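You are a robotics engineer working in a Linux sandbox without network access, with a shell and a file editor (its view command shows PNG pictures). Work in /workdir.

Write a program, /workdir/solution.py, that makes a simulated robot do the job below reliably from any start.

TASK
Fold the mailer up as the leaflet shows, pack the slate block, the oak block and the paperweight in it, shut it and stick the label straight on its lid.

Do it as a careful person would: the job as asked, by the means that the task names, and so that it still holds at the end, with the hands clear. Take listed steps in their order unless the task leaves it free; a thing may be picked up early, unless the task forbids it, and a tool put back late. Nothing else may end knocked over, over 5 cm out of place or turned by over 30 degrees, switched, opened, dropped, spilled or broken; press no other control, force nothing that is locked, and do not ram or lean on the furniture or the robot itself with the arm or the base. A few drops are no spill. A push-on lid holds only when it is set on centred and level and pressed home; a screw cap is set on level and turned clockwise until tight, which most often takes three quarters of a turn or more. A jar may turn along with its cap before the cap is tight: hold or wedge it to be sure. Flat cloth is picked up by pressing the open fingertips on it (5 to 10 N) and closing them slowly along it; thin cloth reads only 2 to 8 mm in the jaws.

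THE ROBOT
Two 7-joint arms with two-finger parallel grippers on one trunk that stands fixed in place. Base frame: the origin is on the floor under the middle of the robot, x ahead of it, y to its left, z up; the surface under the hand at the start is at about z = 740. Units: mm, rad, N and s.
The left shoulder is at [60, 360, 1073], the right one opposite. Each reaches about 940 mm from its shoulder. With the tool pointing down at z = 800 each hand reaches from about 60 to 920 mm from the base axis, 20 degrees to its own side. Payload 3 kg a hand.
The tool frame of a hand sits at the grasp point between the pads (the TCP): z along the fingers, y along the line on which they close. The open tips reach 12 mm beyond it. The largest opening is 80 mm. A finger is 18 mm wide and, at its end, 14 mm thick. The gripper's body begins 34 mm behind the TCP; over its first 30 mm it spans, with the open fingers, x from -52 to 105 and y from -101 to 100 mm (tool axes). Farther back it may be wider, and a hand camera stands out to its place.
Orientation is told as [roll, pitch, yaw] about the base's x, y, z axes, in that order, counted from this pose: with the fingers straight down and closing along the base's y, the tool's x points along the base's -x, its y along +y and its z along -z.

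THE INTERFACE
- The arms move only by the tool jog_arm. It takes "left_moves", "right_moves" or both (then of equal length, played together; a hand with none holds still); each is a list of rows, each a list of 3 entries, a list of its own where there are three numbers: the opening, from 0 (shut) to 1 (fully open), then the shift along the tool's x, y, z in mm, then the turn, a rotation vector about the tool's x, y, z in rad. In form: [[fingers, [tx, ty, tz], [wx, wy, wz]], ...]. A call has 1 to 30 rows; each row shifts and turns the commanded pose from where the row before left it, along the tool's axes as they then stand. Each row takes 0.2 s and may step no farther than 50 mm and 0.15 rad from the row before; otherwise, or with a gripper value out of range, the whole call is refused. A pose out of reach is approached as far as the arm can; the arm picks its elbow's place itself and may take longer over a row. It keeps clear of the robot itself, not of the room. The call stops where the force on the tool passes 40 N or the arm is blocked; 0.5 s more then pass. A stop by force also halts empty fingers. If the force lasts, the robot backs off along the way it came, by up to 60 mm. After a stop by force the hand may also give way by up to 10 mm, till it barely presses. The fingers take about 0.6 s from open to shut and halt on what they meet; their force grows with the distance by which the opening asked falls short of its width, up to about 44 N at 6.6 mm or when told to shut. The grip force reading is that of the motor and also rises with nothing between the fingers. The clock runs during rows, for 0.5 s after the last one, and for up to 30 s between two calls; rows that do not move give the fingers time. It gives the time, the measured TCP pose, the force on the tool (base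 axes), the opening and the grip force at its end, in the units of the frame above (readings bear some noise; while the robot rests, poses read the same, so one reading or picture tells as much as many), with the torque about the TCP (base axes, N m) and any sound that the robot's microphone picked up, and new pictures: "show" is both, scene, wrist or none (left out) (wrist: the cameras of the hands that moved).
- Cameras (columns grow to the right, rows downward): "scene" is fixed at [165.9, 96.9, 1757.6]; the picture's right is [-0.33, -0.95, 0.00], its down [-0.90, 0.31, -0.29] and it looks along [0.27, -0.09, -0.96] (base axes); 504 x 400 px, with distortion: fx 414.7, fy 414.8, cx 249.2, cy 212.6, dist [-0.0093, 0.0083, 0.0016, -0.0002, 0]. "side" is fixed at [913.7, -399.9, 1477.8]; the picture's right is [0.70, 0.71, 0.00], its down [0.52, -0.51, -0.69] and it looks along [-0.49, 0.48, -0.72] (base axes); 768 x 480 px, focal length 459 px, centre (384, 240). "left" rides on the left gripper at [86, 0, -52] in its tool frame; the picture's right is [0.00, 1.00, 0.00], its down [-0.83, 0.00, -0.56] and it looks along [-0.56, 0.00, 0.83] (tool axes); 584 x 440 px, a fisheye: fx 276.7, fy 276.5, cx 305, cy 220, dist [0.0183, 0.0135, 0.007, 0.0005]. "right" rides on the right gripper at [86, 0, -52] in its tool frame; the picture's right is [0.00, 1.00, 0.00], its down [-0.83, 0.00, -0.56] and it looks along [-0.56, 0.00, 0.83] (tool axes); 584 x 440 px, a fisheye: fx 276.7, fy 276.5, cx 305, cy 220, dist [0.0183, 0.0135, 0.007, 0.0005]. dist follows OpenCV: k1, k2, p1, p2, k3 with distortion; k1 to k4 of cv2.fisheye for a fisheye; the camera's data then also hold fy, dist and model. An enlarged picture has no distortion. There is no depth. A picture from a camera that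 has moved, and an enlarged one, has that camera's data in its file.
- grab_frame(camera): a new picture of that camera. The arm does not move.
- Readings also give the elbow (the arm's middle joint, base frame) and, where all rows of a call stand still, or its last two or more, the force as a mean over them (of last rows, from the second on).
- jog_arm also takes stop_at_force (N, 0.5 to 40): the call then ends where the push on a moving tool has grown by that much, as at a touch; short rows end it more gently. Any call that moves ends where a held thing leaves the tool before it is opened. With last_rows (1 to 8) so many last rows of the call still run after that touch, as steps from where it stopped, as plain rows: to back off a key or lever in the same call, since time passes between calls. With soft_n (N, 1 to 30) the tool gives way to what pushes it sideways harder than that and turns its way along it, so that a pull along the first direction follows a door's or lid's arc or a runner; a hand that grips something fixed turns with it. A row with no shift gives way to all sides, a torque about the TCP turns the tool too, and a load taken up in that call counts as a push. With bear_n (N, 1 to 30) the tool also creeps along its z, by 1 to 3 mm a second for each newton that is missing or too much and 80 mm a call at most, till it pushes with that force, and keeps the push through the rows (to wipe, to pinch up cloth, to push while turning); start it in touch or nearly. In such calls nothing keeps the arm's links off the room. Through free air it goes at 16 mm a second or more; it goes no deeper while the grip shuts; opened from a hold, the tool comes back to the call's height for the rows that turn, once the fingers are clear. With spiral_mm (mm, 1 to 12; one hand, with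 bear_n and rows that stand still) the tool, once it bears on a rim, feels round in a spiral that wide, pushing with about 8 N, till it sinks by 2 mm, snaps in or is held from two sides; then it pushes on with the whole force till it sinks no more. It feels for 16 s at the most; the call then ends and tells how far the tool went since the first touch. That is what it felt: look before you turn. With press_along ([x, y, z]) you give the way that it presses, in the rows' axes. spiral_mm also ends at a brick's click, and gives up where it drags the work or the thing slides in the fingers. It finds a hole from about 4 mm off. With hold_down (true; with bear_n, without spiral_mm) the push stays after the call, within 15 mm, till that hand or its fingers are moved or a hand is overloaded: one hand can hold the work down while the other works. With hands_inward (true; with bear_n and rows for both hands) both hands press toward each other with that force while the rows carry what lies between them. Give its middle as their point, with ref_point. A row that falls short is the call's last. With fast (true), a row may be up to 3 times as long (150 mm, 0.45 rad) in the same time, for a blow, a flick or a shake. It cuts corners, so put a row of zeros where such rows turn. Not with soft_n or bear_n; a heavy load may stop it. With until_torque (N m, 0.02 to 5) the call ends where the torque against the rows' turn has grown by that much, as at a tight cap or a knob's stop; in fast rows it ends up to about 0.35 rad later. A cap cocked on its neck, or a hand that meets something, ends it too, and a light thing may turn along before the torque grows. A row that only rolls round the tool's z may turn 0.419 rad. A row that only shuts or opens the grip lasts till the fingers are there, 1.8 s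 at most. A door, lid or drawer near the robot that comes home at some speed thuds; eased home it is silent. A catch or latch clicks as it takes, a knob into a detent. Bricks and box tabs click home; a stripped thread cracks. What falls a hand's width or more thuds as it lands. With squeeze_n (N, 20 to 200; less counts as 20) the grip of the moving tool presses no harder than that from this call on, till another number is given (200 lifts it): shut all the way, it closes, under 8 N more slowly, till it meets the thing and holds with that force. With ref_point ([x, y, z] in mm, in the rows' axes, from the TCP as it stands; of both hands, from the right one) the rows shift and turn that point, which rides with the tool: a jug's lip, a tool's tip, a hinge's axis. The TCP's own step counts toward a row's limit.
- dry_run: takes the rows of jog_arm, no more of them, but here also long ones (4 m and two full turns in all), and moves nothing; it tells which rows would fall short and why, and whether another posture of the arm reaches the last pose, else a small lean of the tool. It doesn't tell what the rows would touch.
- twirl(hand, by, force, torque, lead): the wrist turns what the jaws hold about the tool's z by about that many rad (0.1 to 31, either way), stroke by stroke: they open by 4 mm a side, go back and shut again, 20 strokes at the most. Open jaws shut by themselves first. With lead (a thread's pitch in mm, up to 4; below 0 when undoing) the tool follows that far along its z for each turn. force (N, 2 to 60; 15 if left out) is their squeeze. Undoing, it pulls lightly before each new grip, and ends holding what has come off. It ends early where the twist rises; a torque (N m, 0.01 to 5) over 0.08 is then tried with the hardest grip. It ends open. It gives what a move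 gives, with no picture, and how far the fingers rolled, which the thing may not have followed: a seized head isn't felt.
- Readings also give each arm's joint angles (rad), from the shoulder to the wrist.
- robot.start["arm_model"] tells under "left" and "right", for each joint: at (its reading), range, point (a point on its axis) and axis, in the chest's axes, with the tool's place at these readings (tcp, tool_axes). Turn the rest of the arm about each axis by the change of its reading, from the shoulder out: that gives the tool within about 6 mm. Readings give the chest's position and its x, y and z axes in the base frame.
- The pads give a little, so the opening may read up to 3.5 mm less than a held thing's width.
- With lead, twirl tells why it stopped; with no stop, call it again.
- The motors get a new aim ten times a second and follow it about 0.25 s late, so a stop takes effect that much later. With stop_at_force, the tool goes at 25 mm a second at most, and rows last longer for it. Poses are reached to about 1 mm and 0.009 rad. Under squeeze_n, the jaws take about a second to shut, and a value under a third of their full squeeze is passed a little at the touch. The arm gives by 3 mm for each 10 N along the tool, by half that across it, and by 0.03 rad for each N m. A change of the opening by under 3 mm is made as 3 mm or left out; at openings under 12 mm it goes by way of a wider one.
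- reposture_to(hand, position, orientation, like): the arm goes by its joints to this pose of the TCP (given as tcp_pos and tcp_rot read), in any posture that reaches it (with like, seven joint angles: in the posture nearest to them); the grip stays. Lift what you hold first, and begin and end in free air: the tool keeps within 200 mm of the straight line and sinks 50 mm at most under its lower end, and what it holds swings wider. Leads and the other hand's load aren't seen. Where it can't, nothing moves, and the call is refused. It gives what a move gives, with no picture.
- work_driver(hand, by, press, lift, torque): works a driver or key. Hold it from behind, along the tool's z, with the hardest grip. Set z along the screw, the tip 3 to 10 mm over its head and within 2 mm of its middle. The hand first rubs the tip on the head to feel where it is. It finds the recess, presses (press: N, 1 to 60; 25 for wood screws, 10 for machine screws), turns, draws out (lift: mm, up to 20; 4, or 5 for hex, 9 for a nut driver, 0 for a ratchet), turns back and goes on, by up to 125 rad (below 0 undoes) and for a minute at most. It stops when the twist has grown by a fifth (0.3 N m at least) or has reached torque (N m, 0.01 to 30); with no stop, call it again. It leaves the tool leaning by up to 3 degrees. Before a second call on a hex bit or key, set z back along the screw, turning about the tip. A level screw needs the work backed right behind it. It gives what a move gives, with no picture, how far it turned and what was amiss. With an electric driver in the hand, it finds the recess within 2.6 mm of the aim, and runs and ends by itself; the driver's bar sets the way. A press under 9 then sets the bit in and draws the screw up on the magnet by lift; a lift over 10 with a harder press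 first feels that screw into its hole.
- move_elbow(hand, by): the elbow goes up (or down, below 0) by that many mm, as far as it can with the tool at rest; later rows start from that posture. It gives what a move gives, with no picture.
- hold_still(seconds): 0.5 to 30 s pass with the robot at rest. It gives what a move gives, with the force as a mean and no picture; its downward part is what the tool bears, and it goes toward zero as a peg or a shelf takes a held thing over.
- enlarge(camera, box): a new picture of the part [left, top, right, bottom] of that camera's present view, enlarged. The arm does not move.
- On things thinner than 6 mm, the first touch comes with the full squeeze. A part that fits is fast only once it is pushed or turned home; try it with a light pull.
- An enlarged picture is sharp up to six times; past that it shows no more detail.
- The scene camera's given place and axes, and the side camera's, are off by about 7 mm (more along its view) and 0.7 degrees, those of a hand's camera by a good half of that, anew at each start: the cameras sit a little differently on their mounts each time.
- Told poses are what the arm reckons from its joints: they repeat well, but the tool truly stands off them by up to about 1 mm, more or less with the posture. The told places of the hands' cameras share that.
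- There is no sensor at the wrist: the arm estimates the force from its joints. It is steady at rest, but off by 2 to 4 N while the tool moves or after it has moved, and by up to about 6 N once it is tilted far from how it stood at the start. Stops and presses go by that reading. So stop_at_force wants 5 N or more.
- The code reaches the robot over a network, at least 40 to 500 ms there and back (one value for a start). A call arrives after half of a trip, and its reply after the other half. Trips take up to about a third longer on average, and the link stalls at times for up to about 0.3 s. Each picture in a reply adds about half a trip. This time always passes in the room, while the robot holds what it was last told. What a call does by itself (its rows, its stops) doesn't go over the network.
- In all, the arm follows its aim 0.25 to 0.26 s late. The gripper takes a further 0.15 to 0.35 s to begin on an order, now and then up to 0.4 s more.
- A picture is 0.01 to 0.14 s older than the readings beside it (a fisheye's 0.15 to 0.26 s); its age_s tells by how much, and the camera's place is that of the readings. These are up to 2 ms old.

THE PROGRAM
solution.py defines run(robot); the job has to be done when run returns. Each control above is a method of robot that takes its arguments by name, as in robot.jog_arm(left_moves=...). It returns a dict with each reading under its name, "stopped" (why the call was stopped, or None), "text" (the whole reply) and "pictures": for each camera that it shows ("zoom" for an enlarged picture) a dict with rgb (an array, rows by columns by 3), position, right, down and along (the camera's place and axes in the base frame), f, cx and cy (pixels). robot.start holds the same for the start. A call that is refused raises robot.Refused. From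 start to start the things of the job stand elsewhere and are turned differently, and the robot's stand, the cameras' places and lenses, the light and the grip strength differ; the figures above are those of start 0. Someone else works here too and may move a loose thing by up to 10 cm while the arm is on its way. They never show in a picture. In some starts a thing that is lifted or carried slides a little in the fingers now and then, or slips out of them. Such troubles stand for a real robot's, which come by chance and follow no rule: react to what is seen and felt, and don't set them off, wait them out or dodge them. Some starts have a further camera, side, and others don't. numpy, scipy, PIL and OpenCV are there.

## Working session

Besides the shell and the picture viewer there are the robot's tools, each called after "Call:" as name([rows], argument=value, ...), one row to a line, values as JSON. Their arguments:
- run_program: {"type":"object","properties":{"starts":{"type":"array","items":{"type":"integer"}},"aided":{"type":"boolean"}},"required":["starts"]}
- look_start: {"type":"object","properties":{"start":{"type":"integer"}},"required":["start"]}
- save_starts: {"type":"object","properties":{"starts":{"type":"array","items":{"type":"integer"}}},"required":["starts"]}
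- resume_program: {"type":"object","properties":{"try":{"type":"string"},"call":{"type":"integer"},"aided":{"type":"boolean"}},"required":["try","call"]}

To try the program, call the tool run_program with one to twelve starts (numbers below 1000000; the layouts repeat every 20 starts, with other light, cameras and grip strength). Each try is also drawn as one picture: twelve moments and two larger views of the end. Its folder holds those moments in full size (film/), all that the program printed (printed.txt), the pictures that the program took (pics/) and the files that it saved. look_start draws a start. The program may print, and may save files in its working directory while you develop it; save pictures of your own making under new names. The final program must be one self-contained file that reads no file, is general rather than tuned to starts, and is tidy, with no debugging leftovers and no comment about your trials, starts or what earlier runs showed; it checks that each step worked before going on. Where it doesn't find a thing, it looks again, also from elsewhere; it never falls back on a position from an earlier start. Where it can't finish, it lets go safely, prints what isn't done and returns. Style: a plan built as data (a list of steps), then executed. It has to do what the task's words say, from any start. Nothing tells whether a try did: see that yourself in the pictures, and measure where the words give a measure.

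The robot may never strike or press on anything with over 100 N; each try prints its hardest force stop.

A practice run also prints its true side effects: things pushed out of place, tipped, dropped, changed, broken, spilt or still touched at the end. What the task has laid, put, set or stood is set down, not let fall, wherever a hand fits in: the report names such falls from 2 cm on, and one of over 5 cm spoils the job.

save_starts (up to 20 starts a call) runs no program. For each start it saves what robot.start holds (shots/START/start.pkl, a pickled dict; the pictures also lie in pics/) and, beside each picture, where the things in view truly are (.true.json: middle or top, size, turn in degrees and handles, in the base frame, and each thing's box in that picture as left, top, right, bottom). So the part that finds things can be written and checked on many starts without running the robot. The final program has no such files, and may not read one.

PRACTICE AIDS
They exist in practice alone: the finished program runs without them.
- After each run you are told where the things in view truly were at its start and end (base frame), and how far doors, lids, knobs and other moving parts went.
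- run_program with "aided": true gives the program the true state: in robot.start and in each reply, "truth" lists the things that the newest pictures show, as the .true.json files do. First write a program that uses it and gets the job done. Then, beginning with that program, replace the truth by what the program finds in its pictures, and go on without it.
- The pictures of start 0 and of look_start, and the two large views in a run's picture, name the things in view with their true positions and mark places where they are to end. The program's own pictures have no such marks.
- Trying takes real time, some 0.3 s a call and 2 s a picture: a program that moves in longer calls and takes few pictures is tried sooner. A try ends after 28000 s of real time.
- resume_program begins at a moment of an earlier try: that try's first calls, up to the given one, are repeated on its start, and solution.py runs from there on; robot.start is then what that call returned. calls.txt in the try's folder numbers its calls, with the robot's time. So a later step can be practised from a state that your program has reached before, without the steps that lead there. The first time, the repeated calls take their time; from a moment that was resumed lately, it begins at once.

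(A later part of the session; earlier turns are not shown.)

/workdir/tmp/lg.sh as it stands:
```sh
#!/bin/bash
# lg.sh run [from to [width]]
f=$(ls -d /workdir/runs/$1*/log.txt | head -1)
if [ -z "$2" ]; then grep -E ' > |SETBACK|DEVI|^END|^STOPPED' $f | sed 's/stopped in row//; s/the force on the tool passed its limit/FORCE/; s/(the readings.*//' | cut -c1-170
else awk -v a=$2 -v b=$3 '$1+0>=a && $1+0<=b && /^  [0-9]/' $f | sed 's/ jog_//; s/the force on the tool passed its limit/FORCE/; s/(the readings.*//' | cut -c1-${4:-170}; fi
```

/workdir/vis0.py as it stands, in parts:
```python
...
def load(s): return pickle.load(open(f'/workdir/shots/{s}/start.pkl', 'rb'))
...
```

```bash
cd /workdir; grep -B8 -A3 -m1 'SLOW[0-9][0-9][0-9]\|SLOW[2-9][0-9] ' runs/090_start121/log.txt | cut -c1-220; grep -c . runs/090_start121/log.txt; tail -12 runs/090_start121/log.txt | cut -c1-200; cat runs/112_start220/printed.txt | tail; ls runs/112_start221 | grep -v '^w'; tail -5 runs/112_start237/log.txt | cut -c1-200
```

```text
  658 15R jog_ t=1294 [L=91 K=88 F=89 B=91 rLw=88 rI=87] m[459, 68, 741],-84,0 l[-2,-1,1]w0 r[-3,3,0]w16@[41.1,52.1,111.6]
  659 16M jog_ t=1296 [L=91 K=88 F=89 B=91 rLw=88 rI=87] m[459, 68, 741],-84,0 l[-2,-1,1]w0 r[-2,2,1]w16@[21.4,31.9,91.4]
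  660 17T jog_ t=1298 [L=92 B=91 K=88 F=89 rLw=88 rI=87] m[459, 68, 741],-84,0 l[-1,-1,1]w0 r[-3,4,1]w16@[21.7,32.6,84.8]
  661 18P jog_ t=1299 [L=92 B=91 K=88 F=89 rLw=88 rI=87] m[459, 68, 741],-84,0 l[-1,0,2]w0 r[-1,4,-6]w16@[21.5,32.8,84.4]
  662 18P jog_ t=1300 [L=92 B=91 K=88 F=89 rLw=88 rI=87] m[459, 68, 741],-84,0 l[-1,0,2]w0 r[-2,3,-9]w16@[21.6,32.8,84.3]
  663 20M jog_ t=1300 [L=92 B=91 K=88 F=89 rLw=88 rI=87] m[459, 68, 741],-84,0 l[-1,1,3]w16@[15.3,-27.6,98.8] r[-2,3,-9]w16
  664 21M jog_ t=1304 [L=92 B=91 F=89 K=88 rLw=88 rI=87] m[459, 68, 741],-84,0 l[-4,0,2]w16@[15.1,-59.2,98.2] r[-2,3,-9]w16
  665 22M jog_ t=1306 [L=92 B=91 rLw=88 rI=87 K=88 F=89] m[459, 68, 741],-84,0 l[-3,1,3]w16@[15.9,-127.3,161.5] r[-2,4,-8]w16
  666 23M jog_ t=1308 SLOW107 [L=92 B=91 rLw=88 rI=87 K=88 F=89] m[459, 68, 741],-84,0 l[-2,2,2]w16 r[-1,3,1]w16@[20.3,31.5,98.8]
  667 24M jog_ t=1310 SLOW174 [F=89 K=88 rLw=88 L=92 B=91 rI=87] m[459, 68, 741],-84,0 l[-2,2,2]w16 r[-4,2,1]w16@[80.0,92.8,169.8]
  668 27R jog_ t=1311 SLOW141 [rLw=88 L=92 B=91 rI=87 K=88 F=89] m[459, 68, 741],-84,0 l[1,0,3]w16@[15.1,-127.4,299.8] r[-3,2,-1]w16
  669 27R repo t=1313 SLOW208 [rLw=88 L=92 B=91 rI=87 K=88 F=89] m[459, 68, 741],-84,0 l[0,3,1]w16 r[-4,2,0]w16
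663
   look 38 {} feeder (641,437,-90) filled 4967 label (452,53,-84) {'s': '(448,119,-173)', 'o': '(453,80,7)', 'p': '(459,32,-173)', 'l': '(451,52,-84)'}
677 t=1322 (459,68,-84) [F=89 B=89 L=91 K=90 rI=90 rLw=88 lI=90 lLw=88] > press the label down  l,-90 m=25 (1r 0s)
  678 1R REFUSED reposture_to was refused: the controller broke the call off; the robot may have moved
  679 1R repo t=1329 SLOW104 [lLw=89 lI=86 L=92] m[459, 68, 741],-84,0 l[0,2,1]w79 r[-4,2,1]w80
   SETBACK call 679 step 1R: reposture_to was refused: the controller broke the call off; the robot may have moved
   look 39 {} feeder (641,437,-90) filled 4963 label (452,53,-84) {'s': '(448,119,-173)', 'o': '(453,80,7)', 'p': '(459,32,-173)', 'l': '(451,52,-84)'}
682 t=1329 (459,68,-84) [F=89 B=89 L=91 K=90 rI=90 rLw=88 lI=90 lLw=88] > press the label down  r,-90 m=25 (2r 0s)
  683 1R REFUSED reposture_to was refused: the controller broke the call off; the robot may have moved
  684 1R repo t=1336 SLOW93 [lLw=89 lI=86 L=92] m[459, 68, 741],-84,0 l[0,2,2]w79 r[-4,3,1]w80
   SETBACK call 684 step 1R: reposture_to was refused: the controller broke the call off; the robot may have moved
   look 40 {} feeder (641,437,-90) filled 4973 label (452,53,-84) {'s': '(448,119,-173)', 'o': '(453,80,7)', 'p': '(459,32,-173)', 'l': '(451,52,-84)'}
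687 t=1336 (459,68,-84) [F=89 B=89 L=91 K=90 rI=90 rLw=88 lI=90 lLw=88] > press the label down  l,-65 m=25 (3r 1s)
calls.txt
film
film.png
log.txt
looks.pkl
pics
printed.txt
solution.py
  716 1R REFUSED reposture_to was refused: the controller broke the call off; the robot may have moved
  717 1R repo t=1596 SLOW160 [lLw=88 rT=94 lI=87] m[446, 35, 741],-87,0 l[-2,-1,-1]w80 r[0,-2,0]w80
   SETBACK call 717 step 1R: reposture_to was refused: the controller broke the call off; the robot may have moved
   look 42 {} feeder (542,396,-83) filled 4939 label (442,20,-88) {'s': '(436,86,-178)', 'o': '(440,47,-177)', 'p': '(444,-1,-177)', 'l': '(442,19,-88)'}
720 t=1596 (445,36,-88) [F=89 B=89 L=91 K=90 rI=90 rLw=88 lI=90 lLw=88] > press the label down  r,-65 m=25 (4r 0s)
```

```bash
cd /workdir; grep -A42 'label_end' runs/112_start221/log.txt | sed 's/\[L=[^]]*\]//; s/\[[BFlr][A-Za-z]*=[^]]*\]//' | cut -c1-170; cat src/40_folds.py | sed -n 1,70p
```

```text
   label_end 33 2.1130643584736086 true 0.3 tilt 50
  627 15C jog_ t=1257  m[512, 69, 741],-87,0 l[-2,-2,3]w0@[15.2,-13.1,151.1] r[1,-2,-2]w16
  628 15C jog_ t=1260  m[512, 69, 741],-87,0 l[-3,-1,1]w0@[15.4,-33.3,102.9] r[1,-2,-2]w16
  629 16M jog_ t=1262  m[511, 69, 741],-87,0 l[-1,0,2]w0@[15.5,-35.3,93.3] r[1,-1,-2]w16
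  630 17M jog_ t=1264  m[511, 69, 741],-87,0 l[-2,0,2]w0 r[1,0,-1]w16@[41.1,52.4,112.5]
  631 18M jog_ t=1265  m[511, 69, 741],-87,0 l[-2,0,3]w0 r[2,0,-1]w16@[20.4,32.3,91.0]
  632 19T jog_ t=1267  m[511, 69, 741],-87,0 l[-2,0,3]w0 r[2,0,-2]w16@[20.8,32.8,85.6]
  633 20P jog_ t=1268  m[511, 69, 741],-87,0 l[-3,0,3]w0 r[4,2,-8]w16@[20.7,32.9,85.3]
  634 20P jog_ t=1269  m[511, 69, 741],-87,0 l[-3,0,3]w0 r[3,0,-10]w16@[20.8,32.8,85.2]
  635 22M jog_ t=1270  m[511, 69, 741],-87,0 l[-2,-2,3]w16@[15.3,-28.9,98.7] r[2,0,-9]w16
  636 23M jog_ t=1274  m[511, 69, 741],-87,0 l[-2,-1,3]w17@[16.0,-64.3,99.3] r[2,0,-9]w16
  637 24M jog_ t=1276  m[511, 69, 741],-87,0 l[-2,0,4]w17@[48.4,-127.6,158.2] r[2,0,-9]w16
  638 25M jog_ t=1278  m[511, 69, 741],-87,0 l[-2,0,4]w17 r[2,-1,-1]w16@[22.1,32.0,99.0]
  639 26M jog_ t=1280  m[511, 69, 741],-87,0 l[-2,0,4]w17 r[1,-1,0]w16@[82.2,91.7,170.3]
  640 29R jog_ t=1281  m[511, 69, 741],-87,0 l[-2,-2,4]w17@[49.0,-127.9,300.4] r[1,-1,-1]w16
  641 29R repo t=1283  m[511, 69, 741],-87,0 l[0,0,1]w17 r[1,-1,-1]w16
  642 29R repo t=1285  m[511, 69, 741],-87,0 l[0,1,1]w17 r[0,0,-1]w16
  643 29R jog_ t=1286  m[511, 69, 741],-87,0 l[1,1,1]w80@[-255.0,-68.2,319.8] r[0,0,-1]w16
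  644 30R jog_ t=1288  m[511, 69, 741],-87,0 l[0,0,1]w80 r[0,0,0]w16@[81.9,91.2,299.7]
  645 30R repo t=1290  m[511, 69, 741],-87,0 l[1,0,1]w80 r[0,0,0]w16
  646 30R jog_ t=1292  m[511, 69, 741],-87,0 l[1,0,1]w80 r[0,0,0]w80@[354.2,-99.9,320.0]
   look 34 {} feeder (639,436,-90) filled 4891 label (509,54,-85) {'s': '(503,121,-178)', 'o': '(505,81,3)', 'p': '(509,32,-177)', 'l': '(509,55,-84)'}
649 t=1292 (512,69,-87)  > press the label down  l,-90 m=25 (1r 0s)
  650 1R repo t=1300  m[511, 69, 741],-87,0 l[0,-2,0]w80 r[0,0,0]w80
  651 1R repo t=1302  m[511, 69, 741],-87,0 l[0,-1,1]w80 r[0,-1,1]w80
  652 1R jog_ t=1305  m[511, 69, 741],-87,0 l[1,0,0]w17@[13.8,11.8,106.6] r[0,-1,0]w80
  653 2M jog_ t=1306  m[511, 69, 741],-87,0 l[0,0,0]w17@[13.9,11.9,89.1] r[0,-1,0]w80
  654 3T jog_ t=1308  m[511, 69, 741],-87,0 l[0,-1,0]w17@[14.3,11.2,82.1] r[0,-1,0]w80
  655 4P jog_ t=1308  m[511, 69, 741],-87,0 l[2,0,-7]w17@[14.2,11.3,82.0] r[0,-1,0]w80
  656 5M jog_ t=1310  m[511, 69, 741],-87,0 l[0,0,3]w17@[12.9,12.4,88.4] r[0,-1,0]w80
  657 6M jog_ t=1311  m[511, 69, 741],-87,0 l[0,-1,1]w17@[14.0,-3.1,88.9] r[0,-1,0]w80
  658 7T jog_ t=1312  m[512, 69, 741],-87,0 l[-1,0,1]w17@[13.7,-5.0,81.4] r[0,-2,0]w80
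  659 8P jog_ t=1313  m[512, 69, 741],-87,0 l[1,-1,-5]w16@[14.2,-4.4,81.6] r[0,-2,0]w80
  660 8P jog_ t=1314  m[512, 69, 741],-87,0 l[2,-2,-8]w16@[14.3,-4.6,81.5] r[0,-2,0]w80
  661 9M jog_ t=1315  m[512, 69, 741],-87,0 l[0,0,2]w17@[14.6,-4.5,88.2] r[0,-2,0]w80
  662 10M jog_ t=1317  m[512, 69, 741],-87,0 l[-1,-1,2]w17@[15.1,-20.5,87.6] r[0,-2,0]w80
  663 11T jog_ t=1318  m[512, 68, 741],-87,0 l[0,0,2]w17@[14.2,-20.1,80.7] r[0,-2,0]w80
  664 12P jog_ t=1319  m[512, 68, 741],-87,0 l[-1,-1,-5]w17@[14.1,-20.3,80.6] r[0,-2,0]w80
  665 13M jog_ t=1320  m[512, 68, 741],-87,0 l[1,0,2]w17@[14.0,-21.5,87.2] r[0,-2,0]w80
  666 14M jog_ t=1322  m[512, 68, 741],-87,0 l[-1,0,2]w17@[14.8,-37.8,87.6] r[0,-2,0]w80
  667 15T jog_ t=1323  m[512, 68, 741],-87,0 l[-1,-1,0]w17@[14.9,-37.1,79.9] r[0,-1,0]w80
  668 16P jog_ t=1324  m[512, 68, 741],-87,0 l[0,-2,-4]w16@[14.9,-37.1,79.9] r[0,-1,0]w80
  669 17M jog_ t=1325  m[512, 68, 741],-87,0 l[1,-1,3]w17@[14.3,-38.1,86.6] r[0,-1,0]w80
# ================================================================ plans for folding
# Each is written for the working hand at the mailer's +x end; the other end is its mirror image.

LOW, HIGH = 150., 300.          # heights for crossing over the flat blank and over the upright lid


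def grip(hand, pose, least=.8, most=6.):
    """Shuts the jaws and makes sure that something of the right thickness is in them."""
    def check(job):
        if not least <= job.arms.width(hand) <= most:
            raise Setback(f'the {hand} jaws shut to {job.arms.width(hand):.0f} mm')
    return [move(hand, opened(pose, 0), 10, squeeze_n=200), Call(check)]


def bear_down(hand, pose, force, forward=0.):
    return [Touch(hand, pose), Press(hand, vec(0, -forward, -force))]


def let_up(hand, pose):
    return move(hand, shifted(pose, z=14), 4)


# ---------------------------------------------------------------- the front wall

def floor_hold(x, turn):
    return tip_at(vec(x, 28, BOARD), -Z, attitude(turn - 90, 33, turn + 90), FULL)


def loosen_front(angles, holder, worker, turn, force=14.):
    """Lifts the front wall's edge off the table by the friction of a pad's corner, till the crease gives."""
    R = attitude(-65)
    corner = R @ vec(np.sign(R[1, 0]) * 8.6, finger_towards(R, -Y) * FULL / 2, 12)

    def edge(wall, overlap, z=.6):
        return on_panel('front', {'front': wall}, 78, FRONT_EDGE + overlap) - corner + z * Z, R, FULL

    def bear_on_edge(job):
        before = job.push(worker)
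        job.move({worker: [edge(0, 6)]}, 1.5)
        job.offset[worker] += np.clip((force - (job.push(worker) - before) @ Y) / 1.3, -1, 10) * Y

    hold, on_floor = floor_hold(30, turn), tip_at(vec(40, -25, BOARD), -Z, R, FULL)
    return [Reach(worker, shifted(on_floor, z=7), LOW), Touch(worker, on_floor),
            move(worker, [shifted(on_floor, z=30), edge(0, -10, 30), edge(0, -10, 3)], 25),
            Reach(holder, shifted(hold, z=7), LOW), *bear_down(holder, hold, 24, 5),
            move(worker, [edge(0, -8), edge(0, -3)], 3), Call(bear_on_edge), move(worker, edge(0, 6), 1.5),
            move(worker, [edge(wall, 6) for wall in (8, 12, 20, 24, 28, 32, 36, 40)], 3),
            move(worker, [edge(30, 4), edge(20, 2), edge(14, -3), edge(14, -20), edge(14, -20, 30)], 4),
            let_up(holder, hold)]


def raise_front(angles, holder, worker, turn, skew):
    """Gets a fingertip under the loosened wall and folds it far enough over that it springs back upright."""
    def behind(wall, overlap=None):
        R = attitude(skew * np.interp(wall, [90, 141], [25, 12]) - 90, 8, -90 if skew > 0 else -122)
        frame = panel_frame('front', {'front': wall})[0]
        edge = on_panel('front', {'front': wall}, 80 if skew > 0 else np.interp(wall, [40, 100], [35, 72]), FRONT_EDGE)
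        overlap = np.interp(wall, [30, 70, 90], [6, 4, 1.5]) if overlap is None else overlap
        depth, push, finger = np.interp(wall, [8, 14, 40, 80], [5, 8, 8, 12]), frame[:, 2], finger_towards(R, -X)
        if R[:, 2] @ push >= 0:
            return tip_at(edge + depth * frame[:, 1] + overlap * push, push, R, FULL, finger)
        across = unit(np.cross(R[:, 2], np.cross(-frame[:, 1], push)))
        return tip_at(edge + depth * R[:, 2] + overlap * across, across, R, FULL, finger)

    hold = floor_hold(-40, turn)
    return [Reach(holder, shifted(hold, z=7), LOW), Reach(worker, shifted(behind(8, -10), z=6), LOW),
            *bear_down(holder, hold, 20), move(worker, [behind(8, -10), behind(8)], 3),
            move(worker, [behind(wall) for wall in (14, 22, 30)], 4), move(worker, [behind(wall) for wall in (40, 50, 60)], 6),
            move(worker, [behind(wall) for wall in range(70, 131, 10)], 10), move(worker, behind(143), 4), Wait(8),
            move(worker, [behind(wall) for wall in range(125, 64, -15)]
```

```bash
cd /workdir; python3 - <<'E'
import json,glob,numpy as np
for s in range(20):
    T={}
    for f in glob.glob(f'shots/{s}/pics/*.true.json'):
        t=json.load(open(f)); t=t['things'] if isinstance(t,dict) else t
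        T.update({x['name']:x for x in t})
    o=[]
    for n in ('slate block','oak block','paperweight'):
        c=T[n]['centre']; o.append('(%4d,%4d) %3d'%(c[0],c[1],min(np.hypot(c[0]-60,c[1]-y) for y in (360,-360))))
    print(s,T['mailer']['centre'][:2],T['mailer']['yaw'],*o, [T[k]['centre'][:2] for k in T if 'feeder' in k][:1])
E
tmp/lg.sh 112_start238; tmp/lg.sh 112_start227
```

```text
0 [357.0, 135.0] -65.0 ( 608, -68) 620 ( 707,-151) 679 ( 514,-224) 473 [[586.0, 419.0]]
1 [612.0, 166.0] 177.0 ( 634,-288) 578 ( 725,-261) 672 ( 569,-191) 536 [[681.0, 435.0]]
2 [471.0, 0.0] -68.0 ( 669,-121) 654 ( 579,-265) 527 ( 421,-274) 371 [[729.0, 342.0]]
3 [644.0, 215.0] -35.0 ( 705,-178) 670 ( 508,  22) 561 ( 458, -54) 502 [[605.0, 515.0]]
4 [358.0, 77.0] -74.0 ( 545,-211) 507 ( 641,-278) 586 ( 608,-115) 600 [[600.0, 366.0]]
5 [543.0, 164.0] -99.0 ( 696,-118) 680 ( 619, -36) 646 ( 474,-141) 468 []
6 [562.0, 141.0] -55.0 ( 675,-180) 640 ( 784,-316) 725 ( 612,-241) 564 [[782.0, 429.0]]
7 [611.0, 207.0] -100.0 ( 701,-182) 665 ( 681,-299) 623 ( 767, -47) 773 []
8 [555.0, 78.0] -90.0 ( 777, -94) 764 ( 777,-162) 743 ( 607,-241) 559 []
9 [356.0, 194.0] -97.0 ( 605,  -1) 652 ( 422,-135) 426 ( 514,-164) 494 [[480.0, 484.0]]
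10 [387.0, 94.0] -128.0 ( 683,-136) 662 ( 537,-265) 486 ( 552,-171) 527 [[658.0, 359.0]]
11 [350.0, 243.0] -115.0 ( 422, -46) 479 ( 520, -85) 535 ( 509,  26) 559 [[573.0, 437.0]]
12 [484.0, 141.0] -129.0 ( 701,-135) 679 ( 595,-157) 572 ( 792,-147) 762 [[731.0, 421.0]]
13 [459.0, 174.0] 150.0 ( 719, -74) 718 ( 639,-233) 592 ( 542,-130) 534 []
14 [364.0, 50.0] -78.0 ( 692,-154) 664 ( 603,-119) 594 ( 684,  31) 705 [[463.0, 468.0]]
15 [375.0, 118.0] -120.0 ( 679, -91) 674 ( 614,-231) 568 ( 527,-216) 488 [[646.0, 375.0]]
16 [525.0, 28.0] -2.0 ( 704, -99) 694 ( 647,-202) 607 ( 492,-184) 466 [[735.0, 433.0]]
17 [535.0, 118.0] -71.0 ( 431,-170) 416 ( 605,-190) 570 ( 765,-137) 739 [[584.0, 400.0]]
18 [523.0, 149.0] -88.0 ( 814,-150) 782 ( 659, -68) 666 ( 729,-253) 677 [[687.0, 384.0]]
19 [381.0, 53.0] -71.0 ( 643,-136) 624 ( 552,-152) 534 ( 321,-218) 297 [[584.0, 418.0]]
25 t=33 (524,149,-88) [] > loosen the front wall  1,l,r,0 m=25 (1r 0s)
53 t=101 (522,150,-88) [F=14] > raise the front wall  1,l,r,0,1 m=25 (1r 0s)
80 t=155 (522,150,-87) [F=82] > move the oak block aside ['(730,-120,0)'] r,0,60.0 m=24 (8r 6s)
102 t=192 (522,150,-87) [F=82] > slide the mailer (475,45,-90) 1,l m=25 (2r 1s)
117 t=216 (476,45,-90) [F=82] > raise the back wall  -1,r,l m=20 (1r 1s)
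164 t=303 (472,43,-89) [F=82 B=78 L=3] > slide the mailer (505,90,-78) 1,l m=25 (39r 18s)
178 t=341 (506,90,-78) [F=82 B=76 L=3] > fold the right ears in  1,l,r m=12 (3r 1s)
216 t=414 (507,90,-78) [F=82 B=63 rFe=87 rBe=87] > raise the right side  1,l,r m=17 (4r 2s)
243 t=460 (507,89,-78) [F=82 B=64 rFe=87 rBe=87 rO=38] > roll the right side in  1,l,r m=25 (2r 1s)
278 t=526 (506,89,-77) [F=89 B=89 rI=90] > fold the left ears in  -1,r,l m=25 (6r 2s)
316 t=601 (506,89,-77) [F=89 B=89 rI=90 lFe=87 lBe=87] > raise the left side  -1,r,l m=25 (4r 1s)
337 t=640 (507,89,-77) [F=89 B=89 rI=90 lFe=87 lBe=87 lO=37] > roll the left side in  -1,r,l m=25 (2r 1s)
24 t=35 (611,207,-100) [] > loosen the front wall  1,l,r,25 m=25 (5r 1s)
52 t=109 (611,208,-100) [F=9] > raise the front wall  1,l,r,25,1 m=15 (16r 1s)
80 t=171 (612,207,-100) [F=82] > move the slate block aside ['(655,-195,0)'] r,0,60.0 m=24 (8r 5s)
104 t=216 (612,207,-100) [F=82] > move the paperweight aside ['(780,-295,0)'] r,90,60.0 m=18 (230r 17s)
128 t=274 (612,207,-100) [F=82] > slide the mailer (525,-5,-90) 1,l m=25 (2r 1s)
143 t=302 (524,-5,-90) [F=82] > raise the back wall  1,l,r m=20 (1r 1s)
190 t=402 (518,-4,-91) [F=82 B=79 L=3] > move the slate block aside ['(780,-195,0)'] r,0,60.0 m=24 (30r 16s)
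212 t=454 (518,-4,-91) [F=82 B=79 L=3] > slide the mailer (555,70,-78) 1,l m=25 (4r 1s)
226 t=480 (555,70,-78) [F=82 B=78] > fold the right ears in  1,l,r m=25 (3r 1s)
262 t=557 (555,70,-78) [F=82 B=66 rFe=87 rBe=87] > raise the right side  1,l,r m=11 (4r 2s)
285 t=603 (556,70,-78) [F=82 B=66 rFe=87 rBe=87 rO=37] > roll the right side in  1,l,r m=25 (2r 1s)
321 t=678 (556,70,-78) [F=89 B=89 rI=90] > fold the left ears in  -1,r,l m=25 (6r 2s)
357 t=758 (557,70,-78) [F=89 B=89 rI=90 lFe=87 lBe=87] > raise the left side  -1,r,l m=25 (4r 1s)
378 t=801 (557,70,-78) [F=89 B=89 rI=90 lFe=87 lBe=87 lO=38] > roll the left side in  -1,r,l m=25 (2r 1s)
413 t=870 (556,70,-78) [F=89 B=89 rI=90 lI=90] > move the paperweight aside ['(605,-245,0)'] r,90,60.0 m=24 (474r 8s)
   SETBACK call 421 step 6C: the right jaws shut to 0 mm
431 t=911 (556,71,-78) [F=89 B=89 rI=90 lI=90] > pack the slate block  r,0,60.0 m=15 (2455r 98s)
453 t=984 (556,71,-78) [F=89 B=89 rI=90 lI=90] > pack the oak block  r,0,140.0 m=-2 (1333r 27s)
```

```bash
cd /workdir; tmp/lg.sh 112_start209; echo; tmp/lg.sh 112_start229; echo; tmp/lg.sh 111; echo; tmp/lg.sh 106_start149;  cat tmp/r1.py tmp/r2.py
```

```text
21 t=29 (356,193,-97) [] > loosen the front wall  1,l,r,0 m=25 (1r 0s)
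51 t=104 (355,193,-97) [F=11] > raise the front wall  1,l,r,0,1 m=25 (1r 0s)
81 t=162 (356,193,-97) [F=82] > move the slate block aside ['(680,455,0)'] l,90,140.0 m=14 (70r 8s)
101 t=201 (356,193,-96) [F=82] > move the oak block aside ['(280,-170,90)'] l,0,60.0 m=24 (16r 2s)
123 t=233 (356,193,-97) [F=82] > slide the mailer (370,95,-90) -1,l m=25 (3r 1s)
139 t=256 (370,96,-90) [F=82] > raise the back wall  1,l,r m=15 (2r 1s)
183 t=341 (364,98,-90) [F=82 B=78] > move the paperweight aside ['(555,305,0)'] l,0,300.0 m=18 (113r 27s)
203 t=402 (364,98,-90) [F=82 B=78] > slide the mailer (475,140,-78) -1,l m=6 (7r 2s)
219 t=428 (475,140,-78) [F=82 B=77] > fold the right ears in  1,l,r m=10 (3r 1s)
257 t=500 (475,140,-78) [F=82 B=64 rFe=87 rBe=87] > raise the right side  1,l,r m=5 (4r 1s)
280 t=540 (476,141,-78) [F=82 B=65 rFe=87 rBe=87 rO=39] > roll the right side in  1,l,r m=25 (2r 1s)
318 t=606 (475,140,-77) [F=89 B=89 rI=90] > slide the mailer (460,100,-78) -1,l m=25 (49r 13s)
335 t=644 (461,99,-78) [F=89 B=89 rI=90] > fold the left ears in  -1,r,l m=12 (3r 1s)
372 t=713 (461,100,-78) [F=89 B=89 rI=90 lFe=87 lBe=87] > raise the left side  -1,r,l m=25 (4r 2s)
398 t=760 (461,100,-77) [F=89 B=89 rI=90 lFe=87 lBe=87 lO=37] > roll the left side in  -1,r,l m=21 (2r 1s)
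429 t=814 (462,100,-77) [F=89 B=89 rI=90 lI=90] > pack the slate block  l,180,300.0 m=2 (1652r 102s)
   SETBACK call 436 step 8M: the jaws lost what they held
444 t=865 (462,100,-77) [F=89 B=89 rI=90 lI=90] > pack the slate block  l,180,300.0 m=3 (15r 1s)
465 t=906 (462,101,-77) [F=89 B=89 rI=90 lI=90] > slide the mailer (550,100,-90) -1,r m=25 (960r 43s)
480 t=956 (550,100,-90) [F=89 B=89 rI=90 lI=90] > pack the oak block  l,0,140.0 m=10 (175r 8s)
   SETBACK call 489 step 13M: the jaws lost what they held
   SETBACK call 494 step 4T: the left hand felt nothing under it
502 t=1008 (550,101,-90) [F=89 B=89 rI=90 lI=90] > move the oak block aside ['(305,-120,0)'] r,270,60.0 m=3 (413r 8s)
   SETBACK call 505 step 2C: the oak block is not where it was
512 t=1029 (550,101,-90) [F=89 B=89 rI=90 lI=90] > move the oak block aside ['(305,-120,0)'] r,270,60.0 m=3 (439r 8s)
   SETBACK call 515 step 2C: the oak block is not where it was
522 t=1051 (551,101,-90) [F=89 B=89 rI=90 lI=90] > move the oak block aside ['(305,-120,0)'] r,270,60.0 m=4 (435r 8s)
   SETBACK call 525 step 2C: the oak block is not where it was
532 t=1073 (550,101,-89) [F=89 B=89 rI=90 lI=90] > pack the oak block  r,180,60.0 m=-20 (165r 8s)
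   SETBACK call 538 step 6C: the right jaws shut to 3 mm
546 t=1102 (524,101,-91) [F=89 B=89 rI=90 lI=90] > move the paperweight aside ['(680,505,0)'] l,90,60.0 m=16 (60r 1s)
566 t=1130 (524,101,-91) [F=89 B=89 rI=90 lI=90] > move the oak block aside ['(305,-145,0)'] r,270,60.0 m=-0 (3335r 113s)
   SETBACK call 569 step 2C: the oak block is not where it was
576 t=1171 (524,101,-91) [F=89 B=89 rI=90 lI=90] > move the oak block aside ['(305,-145,0)'] r,270,60.0 m=-1 (541r 11s)
   SETBACK call 579 step 2C: the oak block is not where it was
586 t=1195 (524,101,-91) [F=89 B=89 rI=90 lI=90] > move the oak block aside ['(305,-145,0)'] r,270,60.0 m=-0 (541r 10s)
   SETBACK call 589 step 2C: the oak block is not where it was
596 t=1220 (523,101,-91) [F=89 B=89 rI=90 lI=90] > move the oak block aside ['(305,-145,0)'] r,270,60.0 m=-1 (530r 10s)
   SETBACK call 599 step 2C: the oak block is not where it was
606 t=1244 (523,101,-91) [F=89 B=89 rI=90 lI=90] > move the oak block aside ['(305,-145,0)'] l,270,60.0 m=-0 (530r 10s)

22 t=30 (356,194,-97) [] > loosen the front wall  1,l,r,0 m=25 (1r 0s)
52 t=104 (355,195,-97) [F=14] > raise the front wall  1,l,r,0,1 m=25 (1r 0s)
82 t=163 (356,194,-97) [F=82] > move the slate block aside ['(680,505,0)'] l,90,60.0 m=10 (289r 19s)
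102 t=212 (356,194,-97) [F=82] > move the oak block aside ['(405,-195,90)'] r,0,60.0 m=24 (16r 1s)
130 t=251 (356,194,-97) [F=82] > move the paperweight aside ['(555,-170,90)'] l,0,60.0 m=23 (27r 2s)
151 t=282 (356,194,-97) [F=82] > slide the mailer (340,35,-102) -1,l m=25 (2r 1s)
167 t=306 (338,35,-102) [F=82] > raise the back wall  -1,r,l m=4 (2r 1s)
210 t=390 (331,34,-101) [F=82 B=79] > move the oak block aside ['(655,-195,90)'] r,0,60.0 m=3 (838r 60s)
235 t=457 (331,34,-101) [F=82 B=79] > move the paperweight aside ['(580,305,0)'] l,0,140.0 m=22 (16r 2s)
   SETBACK call 243 step 8M: the jaws lost what they held
258 t=491 (331,34,-101) [F=82 B=79] > move the paperweight aside ['(580,305,0)'] l,90,140.0 m=16 (29r 3s)
280 t=529 (331,34,-101) [F=82 B=79] > slide the mailer (475,140,-78) 1,l m=-12 (4r 1s)
   DEVIATES 282 jog_arm left from [-0.32, -1.49, 0.87, 2.93, 1.32, 1.65, -1.92] model [-0.36, -1.27, 1.7, 3.03, 2.12, 1.35, -2.16] real [-0.24, -1.41, 1.13, 3.03, 1.57, 1
   SETBACK call 282 step 1R: a pose was out of reach
290 t=543 (331,34,-101) [F=82 B=80] > slide the mailer (445,140,-90) 1,l m=-24 (300r 66s)
   DEVIATES 292 jog_arm left from [0.28, -1.04, 0.48, 2.99, 0.93, 1.02, -1.66] model [0.25, -0.07, 0.73, 2.9, 1.97, 0.27, -2.74] real [-0.24, -1.4, 1.13, 3.03, 1.57, 1.49
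   SETBACK call 292 step 1R: a pose was out of reach
300 t=584 (331,34,-101) [F=82 B=79] > slide the mailer (445,140,-102) -1,l m=24 (248r 60s)
320 t=644 (444,140,-102) [F=82 B=77 L=3] > fold the right ears in  1,l,r m=18 (1r 0s)
358 t=712 (444,141,-102) [F=82 B=64 rFe=87 rBe=87] > move the paperweight aside ['(305,-145,0)'] l,90,300.0 m=-6 (534r 20s)
   SETBACK look 25: the mailer is not to be seen standing on the table
384 t=779 (503,124,-95) ERR[-2.6, 54.7],0.3 [F=67 B=11 rFe=38 rBe=24 rI=90 rLw=110 lFe=-9 lBe=20 lO=35 lT=49 lI=64 lLw=111] > raise the front wall  1,l,r,0,1 m=25 (1r 0s)
   SETBACK look 27: the mailer is not to be seen standing on the table
   SETBACK look 28: the mailer is not to be seen standing on the table
427 t=873 (517,130,-93) ERR[-2.3, 65.7],-0.3 [F=61 B=14 rFe=10 rBe=7 rI=90 rLw=110 lBe=5 lO=62 lT=49 lI=62 lLw=111] > raise the front wall  1,l,r,0,1 m=25 (1r 0s)
   SETBACK call 441 step 7M:  6 (right hand): FORCE at 40 N 
   SETBACK look 30: the mailer is not to be seen standing on the table
461 t=942 (459,132,-82) ERR[-0.0, 8.3],5.3 [F=82 B=-5 L=-3 K=116 rFe=13 rBe=69 rI=90 lFe=17 lBe=6 lO=8 lT=3 lI=3 lLw=32] > raise the back wall  -1,r,l m=6 (3r 1s)
   SETBACK call 466 step 4C: the right jaws shut to 9 mm
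476 t=974 (457,144,-74) ERR[-0.7, 13.9],5.6 [F=82 B=-11 K=100 rFe=13 rBe=69 rI=90 lFe=17 lBe=6 lO=8 lT=3 lI=3 lLw=32] > raise the back wall  -1,r,l m=10 (3r 1s)
   SETBACK call 482 step 4C: the right jaws shut to 9 mm
   SETBACK look 33: the mailer is not to be seen standing on the table
   SETBACK look 34: the mailer is not to be seen standing on the table
507 t=1033 (445,154,-73) ERR[-1.5, -5.9],-0.5 [F=82 L=11 K=3 rFe=13 rBe=84 rO=19 lFe=13 lBe=6 lT=3 lI=3 lLw=4] > slide the mailer (370,95,-90) -1,r m=25 (7r 4s)
   SETBACK call 513 step 4C: the right jaws shut to 11 mm
523 t=1075 (472,167,-71) ERR[-0.6, -2.2],-0.1 [F=58 B=11 L=4 K=8 rFe=20 rBe=84 rO=7 lFe=9 lO=3 lT=3] > raise the front wall  1,l,r,0,1 m=25 (1r 0s)
551 t=1131 (496,172,-56) [F=35 B=22 L=5 K=6 rFe=20 rBe=84 rO=5 lFe=9] > raise the front wall  1,l,r,0,1 m=25 (1r 0s)
   SETBACK call 565 step 8M:  9 (right hand): FORCE at 40 N 
578 t=1175 (514,197,-49) [F=54 B=18 L=4 rFe=20 rBe=84 rO=5 lFe=9] > raise the front wall  1,l,r,0,-1 m=25 (5r 1s)
606 t=1235 (507,209,-44) [F=54 B=10 L=7 rFe=20 rBe=84 rO=6 lFe=9] > raise the front wall  1,l,r,0,-1 m=24 (1r 0s)
   SETBACK call 620 step 8M:  14 (right hand): FORCE at 40 N 
633 t=1284 (523,247,-48) [F=34 B=30 L=3 K=7 rFe=20 rBe=84 rO=6 lFe=8] > raise the front wall  1,l,r,0,-1 m=5 (16r 2s)
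   SETBACK call 645 step 8M:  14 (right hand): FORCE at 40 N 
657 t=1329 (532,262,-49) [F=57 B=14 L=6 rFe=30 rBe=84 rO=22 lFe=10 lO=13 lI=-3] > raise the front wall  1,l,r,0,1 m=0 (16r 2s)

21 t=28 (356,193,-97) [] > loosen the front wall  1,l,r,0 m=25 (1r 0s)
51 t=104 (355,192,-97) [F=4] > loosen the front wall  1,l,r,0 m=25 (1r 0s)
81 t=159 (354,193,-97) [F=17] > raise the front wall  1,l,r,0,1 m=25 (1r 0s)
110 t=217 (355,192,-96) [F=82] > move the slate block aside ['(680,455,0)'] l,90,140.0 m=14 (69r 9s)
130 t=257 (355,192,-96) [F=82] > move the oak block aside ['(280,-170,90)'] l,0,60.0 m=24 (15r 2s)
152 t=288 (355,192,-96) [F=82] > slide the mailer (370,95,-90) -1,l m=25 (3r 1s)
168 t=311 (370,95,-90) [F=82] > raise the back wall  1,l,r m=15 (2r 1s)
213 t=396 (364,97,-90) [F=82 B=79 L=3] > move the paperweight aside ['(555,305,0)'] l,0,300.0 m=18 (72r 15s)
233 t=444 (364,97,-90) [F=82 B=79 L=3] > slide the mailer (475,140,-78) -1,l m=2 (4r 1s)
249 t=469 (476,140,-78) [F=82 B=78] > fold the right ears in  1,l,r m=10 (3r 1s)
287 t=541 (476,141,-78) [F=82 B=65 rFe=87 rBe=87] > move the paperweight aside ['(380,-145,0)'] l,0,60.0 m=-16 (474r 15s)
   SETBACK call 294 step 6C: the left jaws shut to 43 mm
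   SETBACK look 18: the mailer is not to be seen standing on the table
   SETBACK look 19: the paperweight is not to be seen
   SETBACK look 20: the mailer is not to be seen standing on the table

22 t=32 (356,194,-97) [] > loosen the front wall  1,l,r,0 m=25 (1r 0s)
52 t=114 (356,195,-97) [F=9] > raise the front wall  1,l,r,0,1 m=25 (1r 0s)
80 t=174 (357,194,-97) [F=82] > move the slate block aside ['(680,505,0)'] l,90,60.0 m=13 (108r 8s)
100 t=216 (357,194,-97) [F=82] > move the oak block aside ['(280,-170,90)'] l,0,60.0 m=24 (17r 2s)
122 t=251 (357,194,-97) [F=82] > slide the mailer (370,95,-90) -1,r m=25 (3r 1s)
137 t=276 (369,95,-90) [F=82] > raise the back wall  1,l,r m=15 (2r 1s)
180 t=365 (363,98,-91) [F=82 B=78] > slide the mailer (505,140,-102) -1,l m=14 (36r 13s)
201 t=411 (505,140,-102) [F=82 B=75 L=3] > fold the right ears in  1,l,r m=18 (3r 1s)
239 t=488 (504,140,-102) [F=82 B=61 rFe=87 rBe=87] > raise the right side  1,l,r m=10 (4r 2s)
   SETBACK call 246 step 1R: stopped (left hand): the arm was blocked; the commanded pose is now the measured one
253 t=508 (504,140,-102) [F=82 B=62 rFe=87 rBe=87] > move the paperweight aside ['(380,-145,0)'] r,0,60.0 m=23 (111r 30s)
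282 t=578 (504,140,-102) [F=82 B=62 rFe=87 rBe=87] > slide the mailer (565,170,-90) -1,l m=25 (2r 1s)
300 t=608 (565,170,-90) [F=82 B=62 rFe=87 rBe=87] > raise the right side  1,l,r m=15 (1r 1s)
324 t=654 (565,170,-90) [F=82 B=63 rFe=87 rBe=87 rO=36] > slide the mailer (475,140,-90) -1,l m=25 (4r 7s)
342 t=691 (474,140,-90) [F=82 B=64 rFe=87 rBe=87 rO=36] > roll the right side in  1,l,r m=22 (1r 0s)
380 t=761 (474,141,-90) ERR[-0.7, 2.2],-0.3 [F=89 B=89 rI=90] > slide the mailer (460,100,-78) -1,l m=25 (48r 15s)
397 t=805 (460,99,-78) [F=89 B=89 rI=90] > fold the left ears in  -1,r,l m=13 (3r 2s)
434 t=884 (461,99,-78) [F=89 B=89 rI=90 lFe=87 lBe=87] > raise the left side  -1,r,l m=24 (4r 2s)
460 t=936 (461,99,-78) [F=89 B=89 rI=90 lFe=87 lBe=87 lO=38] > roll the left side in  -1,r,l m=23 (2r 1s)
491 t=998 (461,98,-78) [F=89 B=89 rI=90 lI=90] > slide the mailer (490,70,-90) -1,l m=25 (1013r 99s)
509 t=1054 (489,71,-90) [F=89 B=89 rI=90 lI=90] > pack the slate block  l,0,140.0 m=12 (48r 8s)
532 t=1106 (489,71,-90) [F=89 B=89 rI=90 lI=90] > pack the oak block  l,0,140.0 m=11 (22r 8s)
   SETBACK call 538 step 6C: the left jaws shut to 0 mm
546 t=1138 (489,71,-90) [F=89 B=89 rI=90 lI=90] > pack the oak block  r,0,60.0 m=12 (44r 11s)
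569 t=1195 (489,71,-90) [F=89 B=89 rI=90 lI=90] > pack the paperweight  r,180,60.0 m=14 (30r 7s)
591 t=1244 (489,70,-90) [F=89 B=89 rI=90 lI=90] > crease the tuck  1,r,l m=25 (16r 6s)
618 t=1306 (487,70,-90) [F=89 B=89 K=50 rI=90 lI=90] > crease the lid  1,l m=24 (14r 5s)
639 t=1354 (490,70,-91) [F=89 B=89 L=37 K=41 rI=90 lI=90] > crease the left wing  -1,r,l m=10 (1r 0s)
665 t=1406 (491,70,-90) [F=89 B=89 L=27 K=43 rI=90 lI=90 lLw=36] > crease the right wing  1,l,r m=25 (1r 0s)
690 t=1455 (495,70,-90) [F=89 B=89 L=26 K=45 rI=90 rLw=34 lI=90 lLw=36] > put the wings in  1,l,r m=15 (1r 0s)
705 t=1487 (489,71,-90) [F=89 B=89 L=41 K=42 rI=90 rLw=88 lI=90 lLw=88] > shut the lid  -1,r,l m=25 (1r 0s)
742 t=1549 (479,71,-89) [F=89 B=89 L=91 K=90 rI=90 rLw=88 lI=90 lLw=88] > lay the label on  1,r,l,0,0,45 m=14 (1r 0s)
782 t=1623 (478,71,-89) [F=89 B=89 L=91 K=90 rI=90 rLw=88 lI=90 lLw=88] > press the label down  l,-90 m=25 (1r 0s)
"""replay of planning from a saved world on the kinematic stand-in: python3 tmp/r1.py RUN CALL LAYOUT"""
import sys
ARGS = sys.argv[1:]; __name__ = 'x'
exec(open('/workdir/tmp/fake3.py').read())
d = glob.glob(f'/workdir/runs/{ARGS[0]}*')[0]; N = int(ARGS[2]); LOG = open('/workdir/tmp/r1.log', 'w')
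W = unplain(pickle.load(open(f'{d}/w{ARGS[1]}.pkl', 'rb'))['world'])
world_of = lambda n: W
print('edge', W.edge, 'bench', W.bench, 'leaflet', pl(W.leaflet), 'feeder', pl(W.feeder), {n: pl(p) for n, p in W.blocks.items()})
_park = Planner.parking
def parking(self, world, name, needed, wanted):
    print('   parking', name, pl(world.blocks[name]), 'chosen', {k: (pl(v[0]), v[1]) for k, v in self.chosen.items()}); return _park(self, world, name, needed, wanted)
Planner.parking = parking
if len(ARGS) > 3: exec(ARGS[3])
run(Fake(N))
"""one planning step from a saved world, with the margins of each way: python3 tmp/r2.py RUN CALL LAYOUT code"""
import sys, time
ARGS = sys.argv[1:]; __name__ = 'x'
exec(open('/workdir/tmp/fake3.py').read())
d = glob.glob(f'/workdir/runs/{ARGS[0]}*')[0]; N = int(ARGS[2]); LOG = open('/workdir/tmp/r1.log', 'w')
W = unplain(pickle.load(open(f'{d}/w{ARGS[1]}.pkl', 'rb'))['world'])
world_of = lambda n: W
print('mailer', pl(W.mailer), 'edge', W.edge, 'bench', W.bench, 'leaflet', pl(W.leaflet), 'feeder', pl(W.feeder), {n: pl(p) for n, p in W.blocks.items()})
job = Job(Fake(N)); job.eyes.survey(job); P = job.planner; TASKS = {t.name: t for s in JOB for t in s.tasks}
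def why(world, task, way):
    plan = _rehearse(P, world, task, way, -900); R = Rehearsal(plan.steps, P.arms.aim); reach, aloof = R.hand_balls(); cloud = cKDTree(world.mailer.points(mailer_points(world.angles)))
    print(task.name, list(way.values()), f'm={plan.margin:.0f} boxes', [round(float(clearance(reach, [b]))) for b in world.fixtures()], 'cloud', round(float(cloud_clearance(reach[aloof], cloud))) if aloof.any() else None,
          'arm', round(float(R.choose(P.linkages, P.arms.joints(), world.fixtures(), cloud)[0])))
    return plan
exec(ARGS[3])
```

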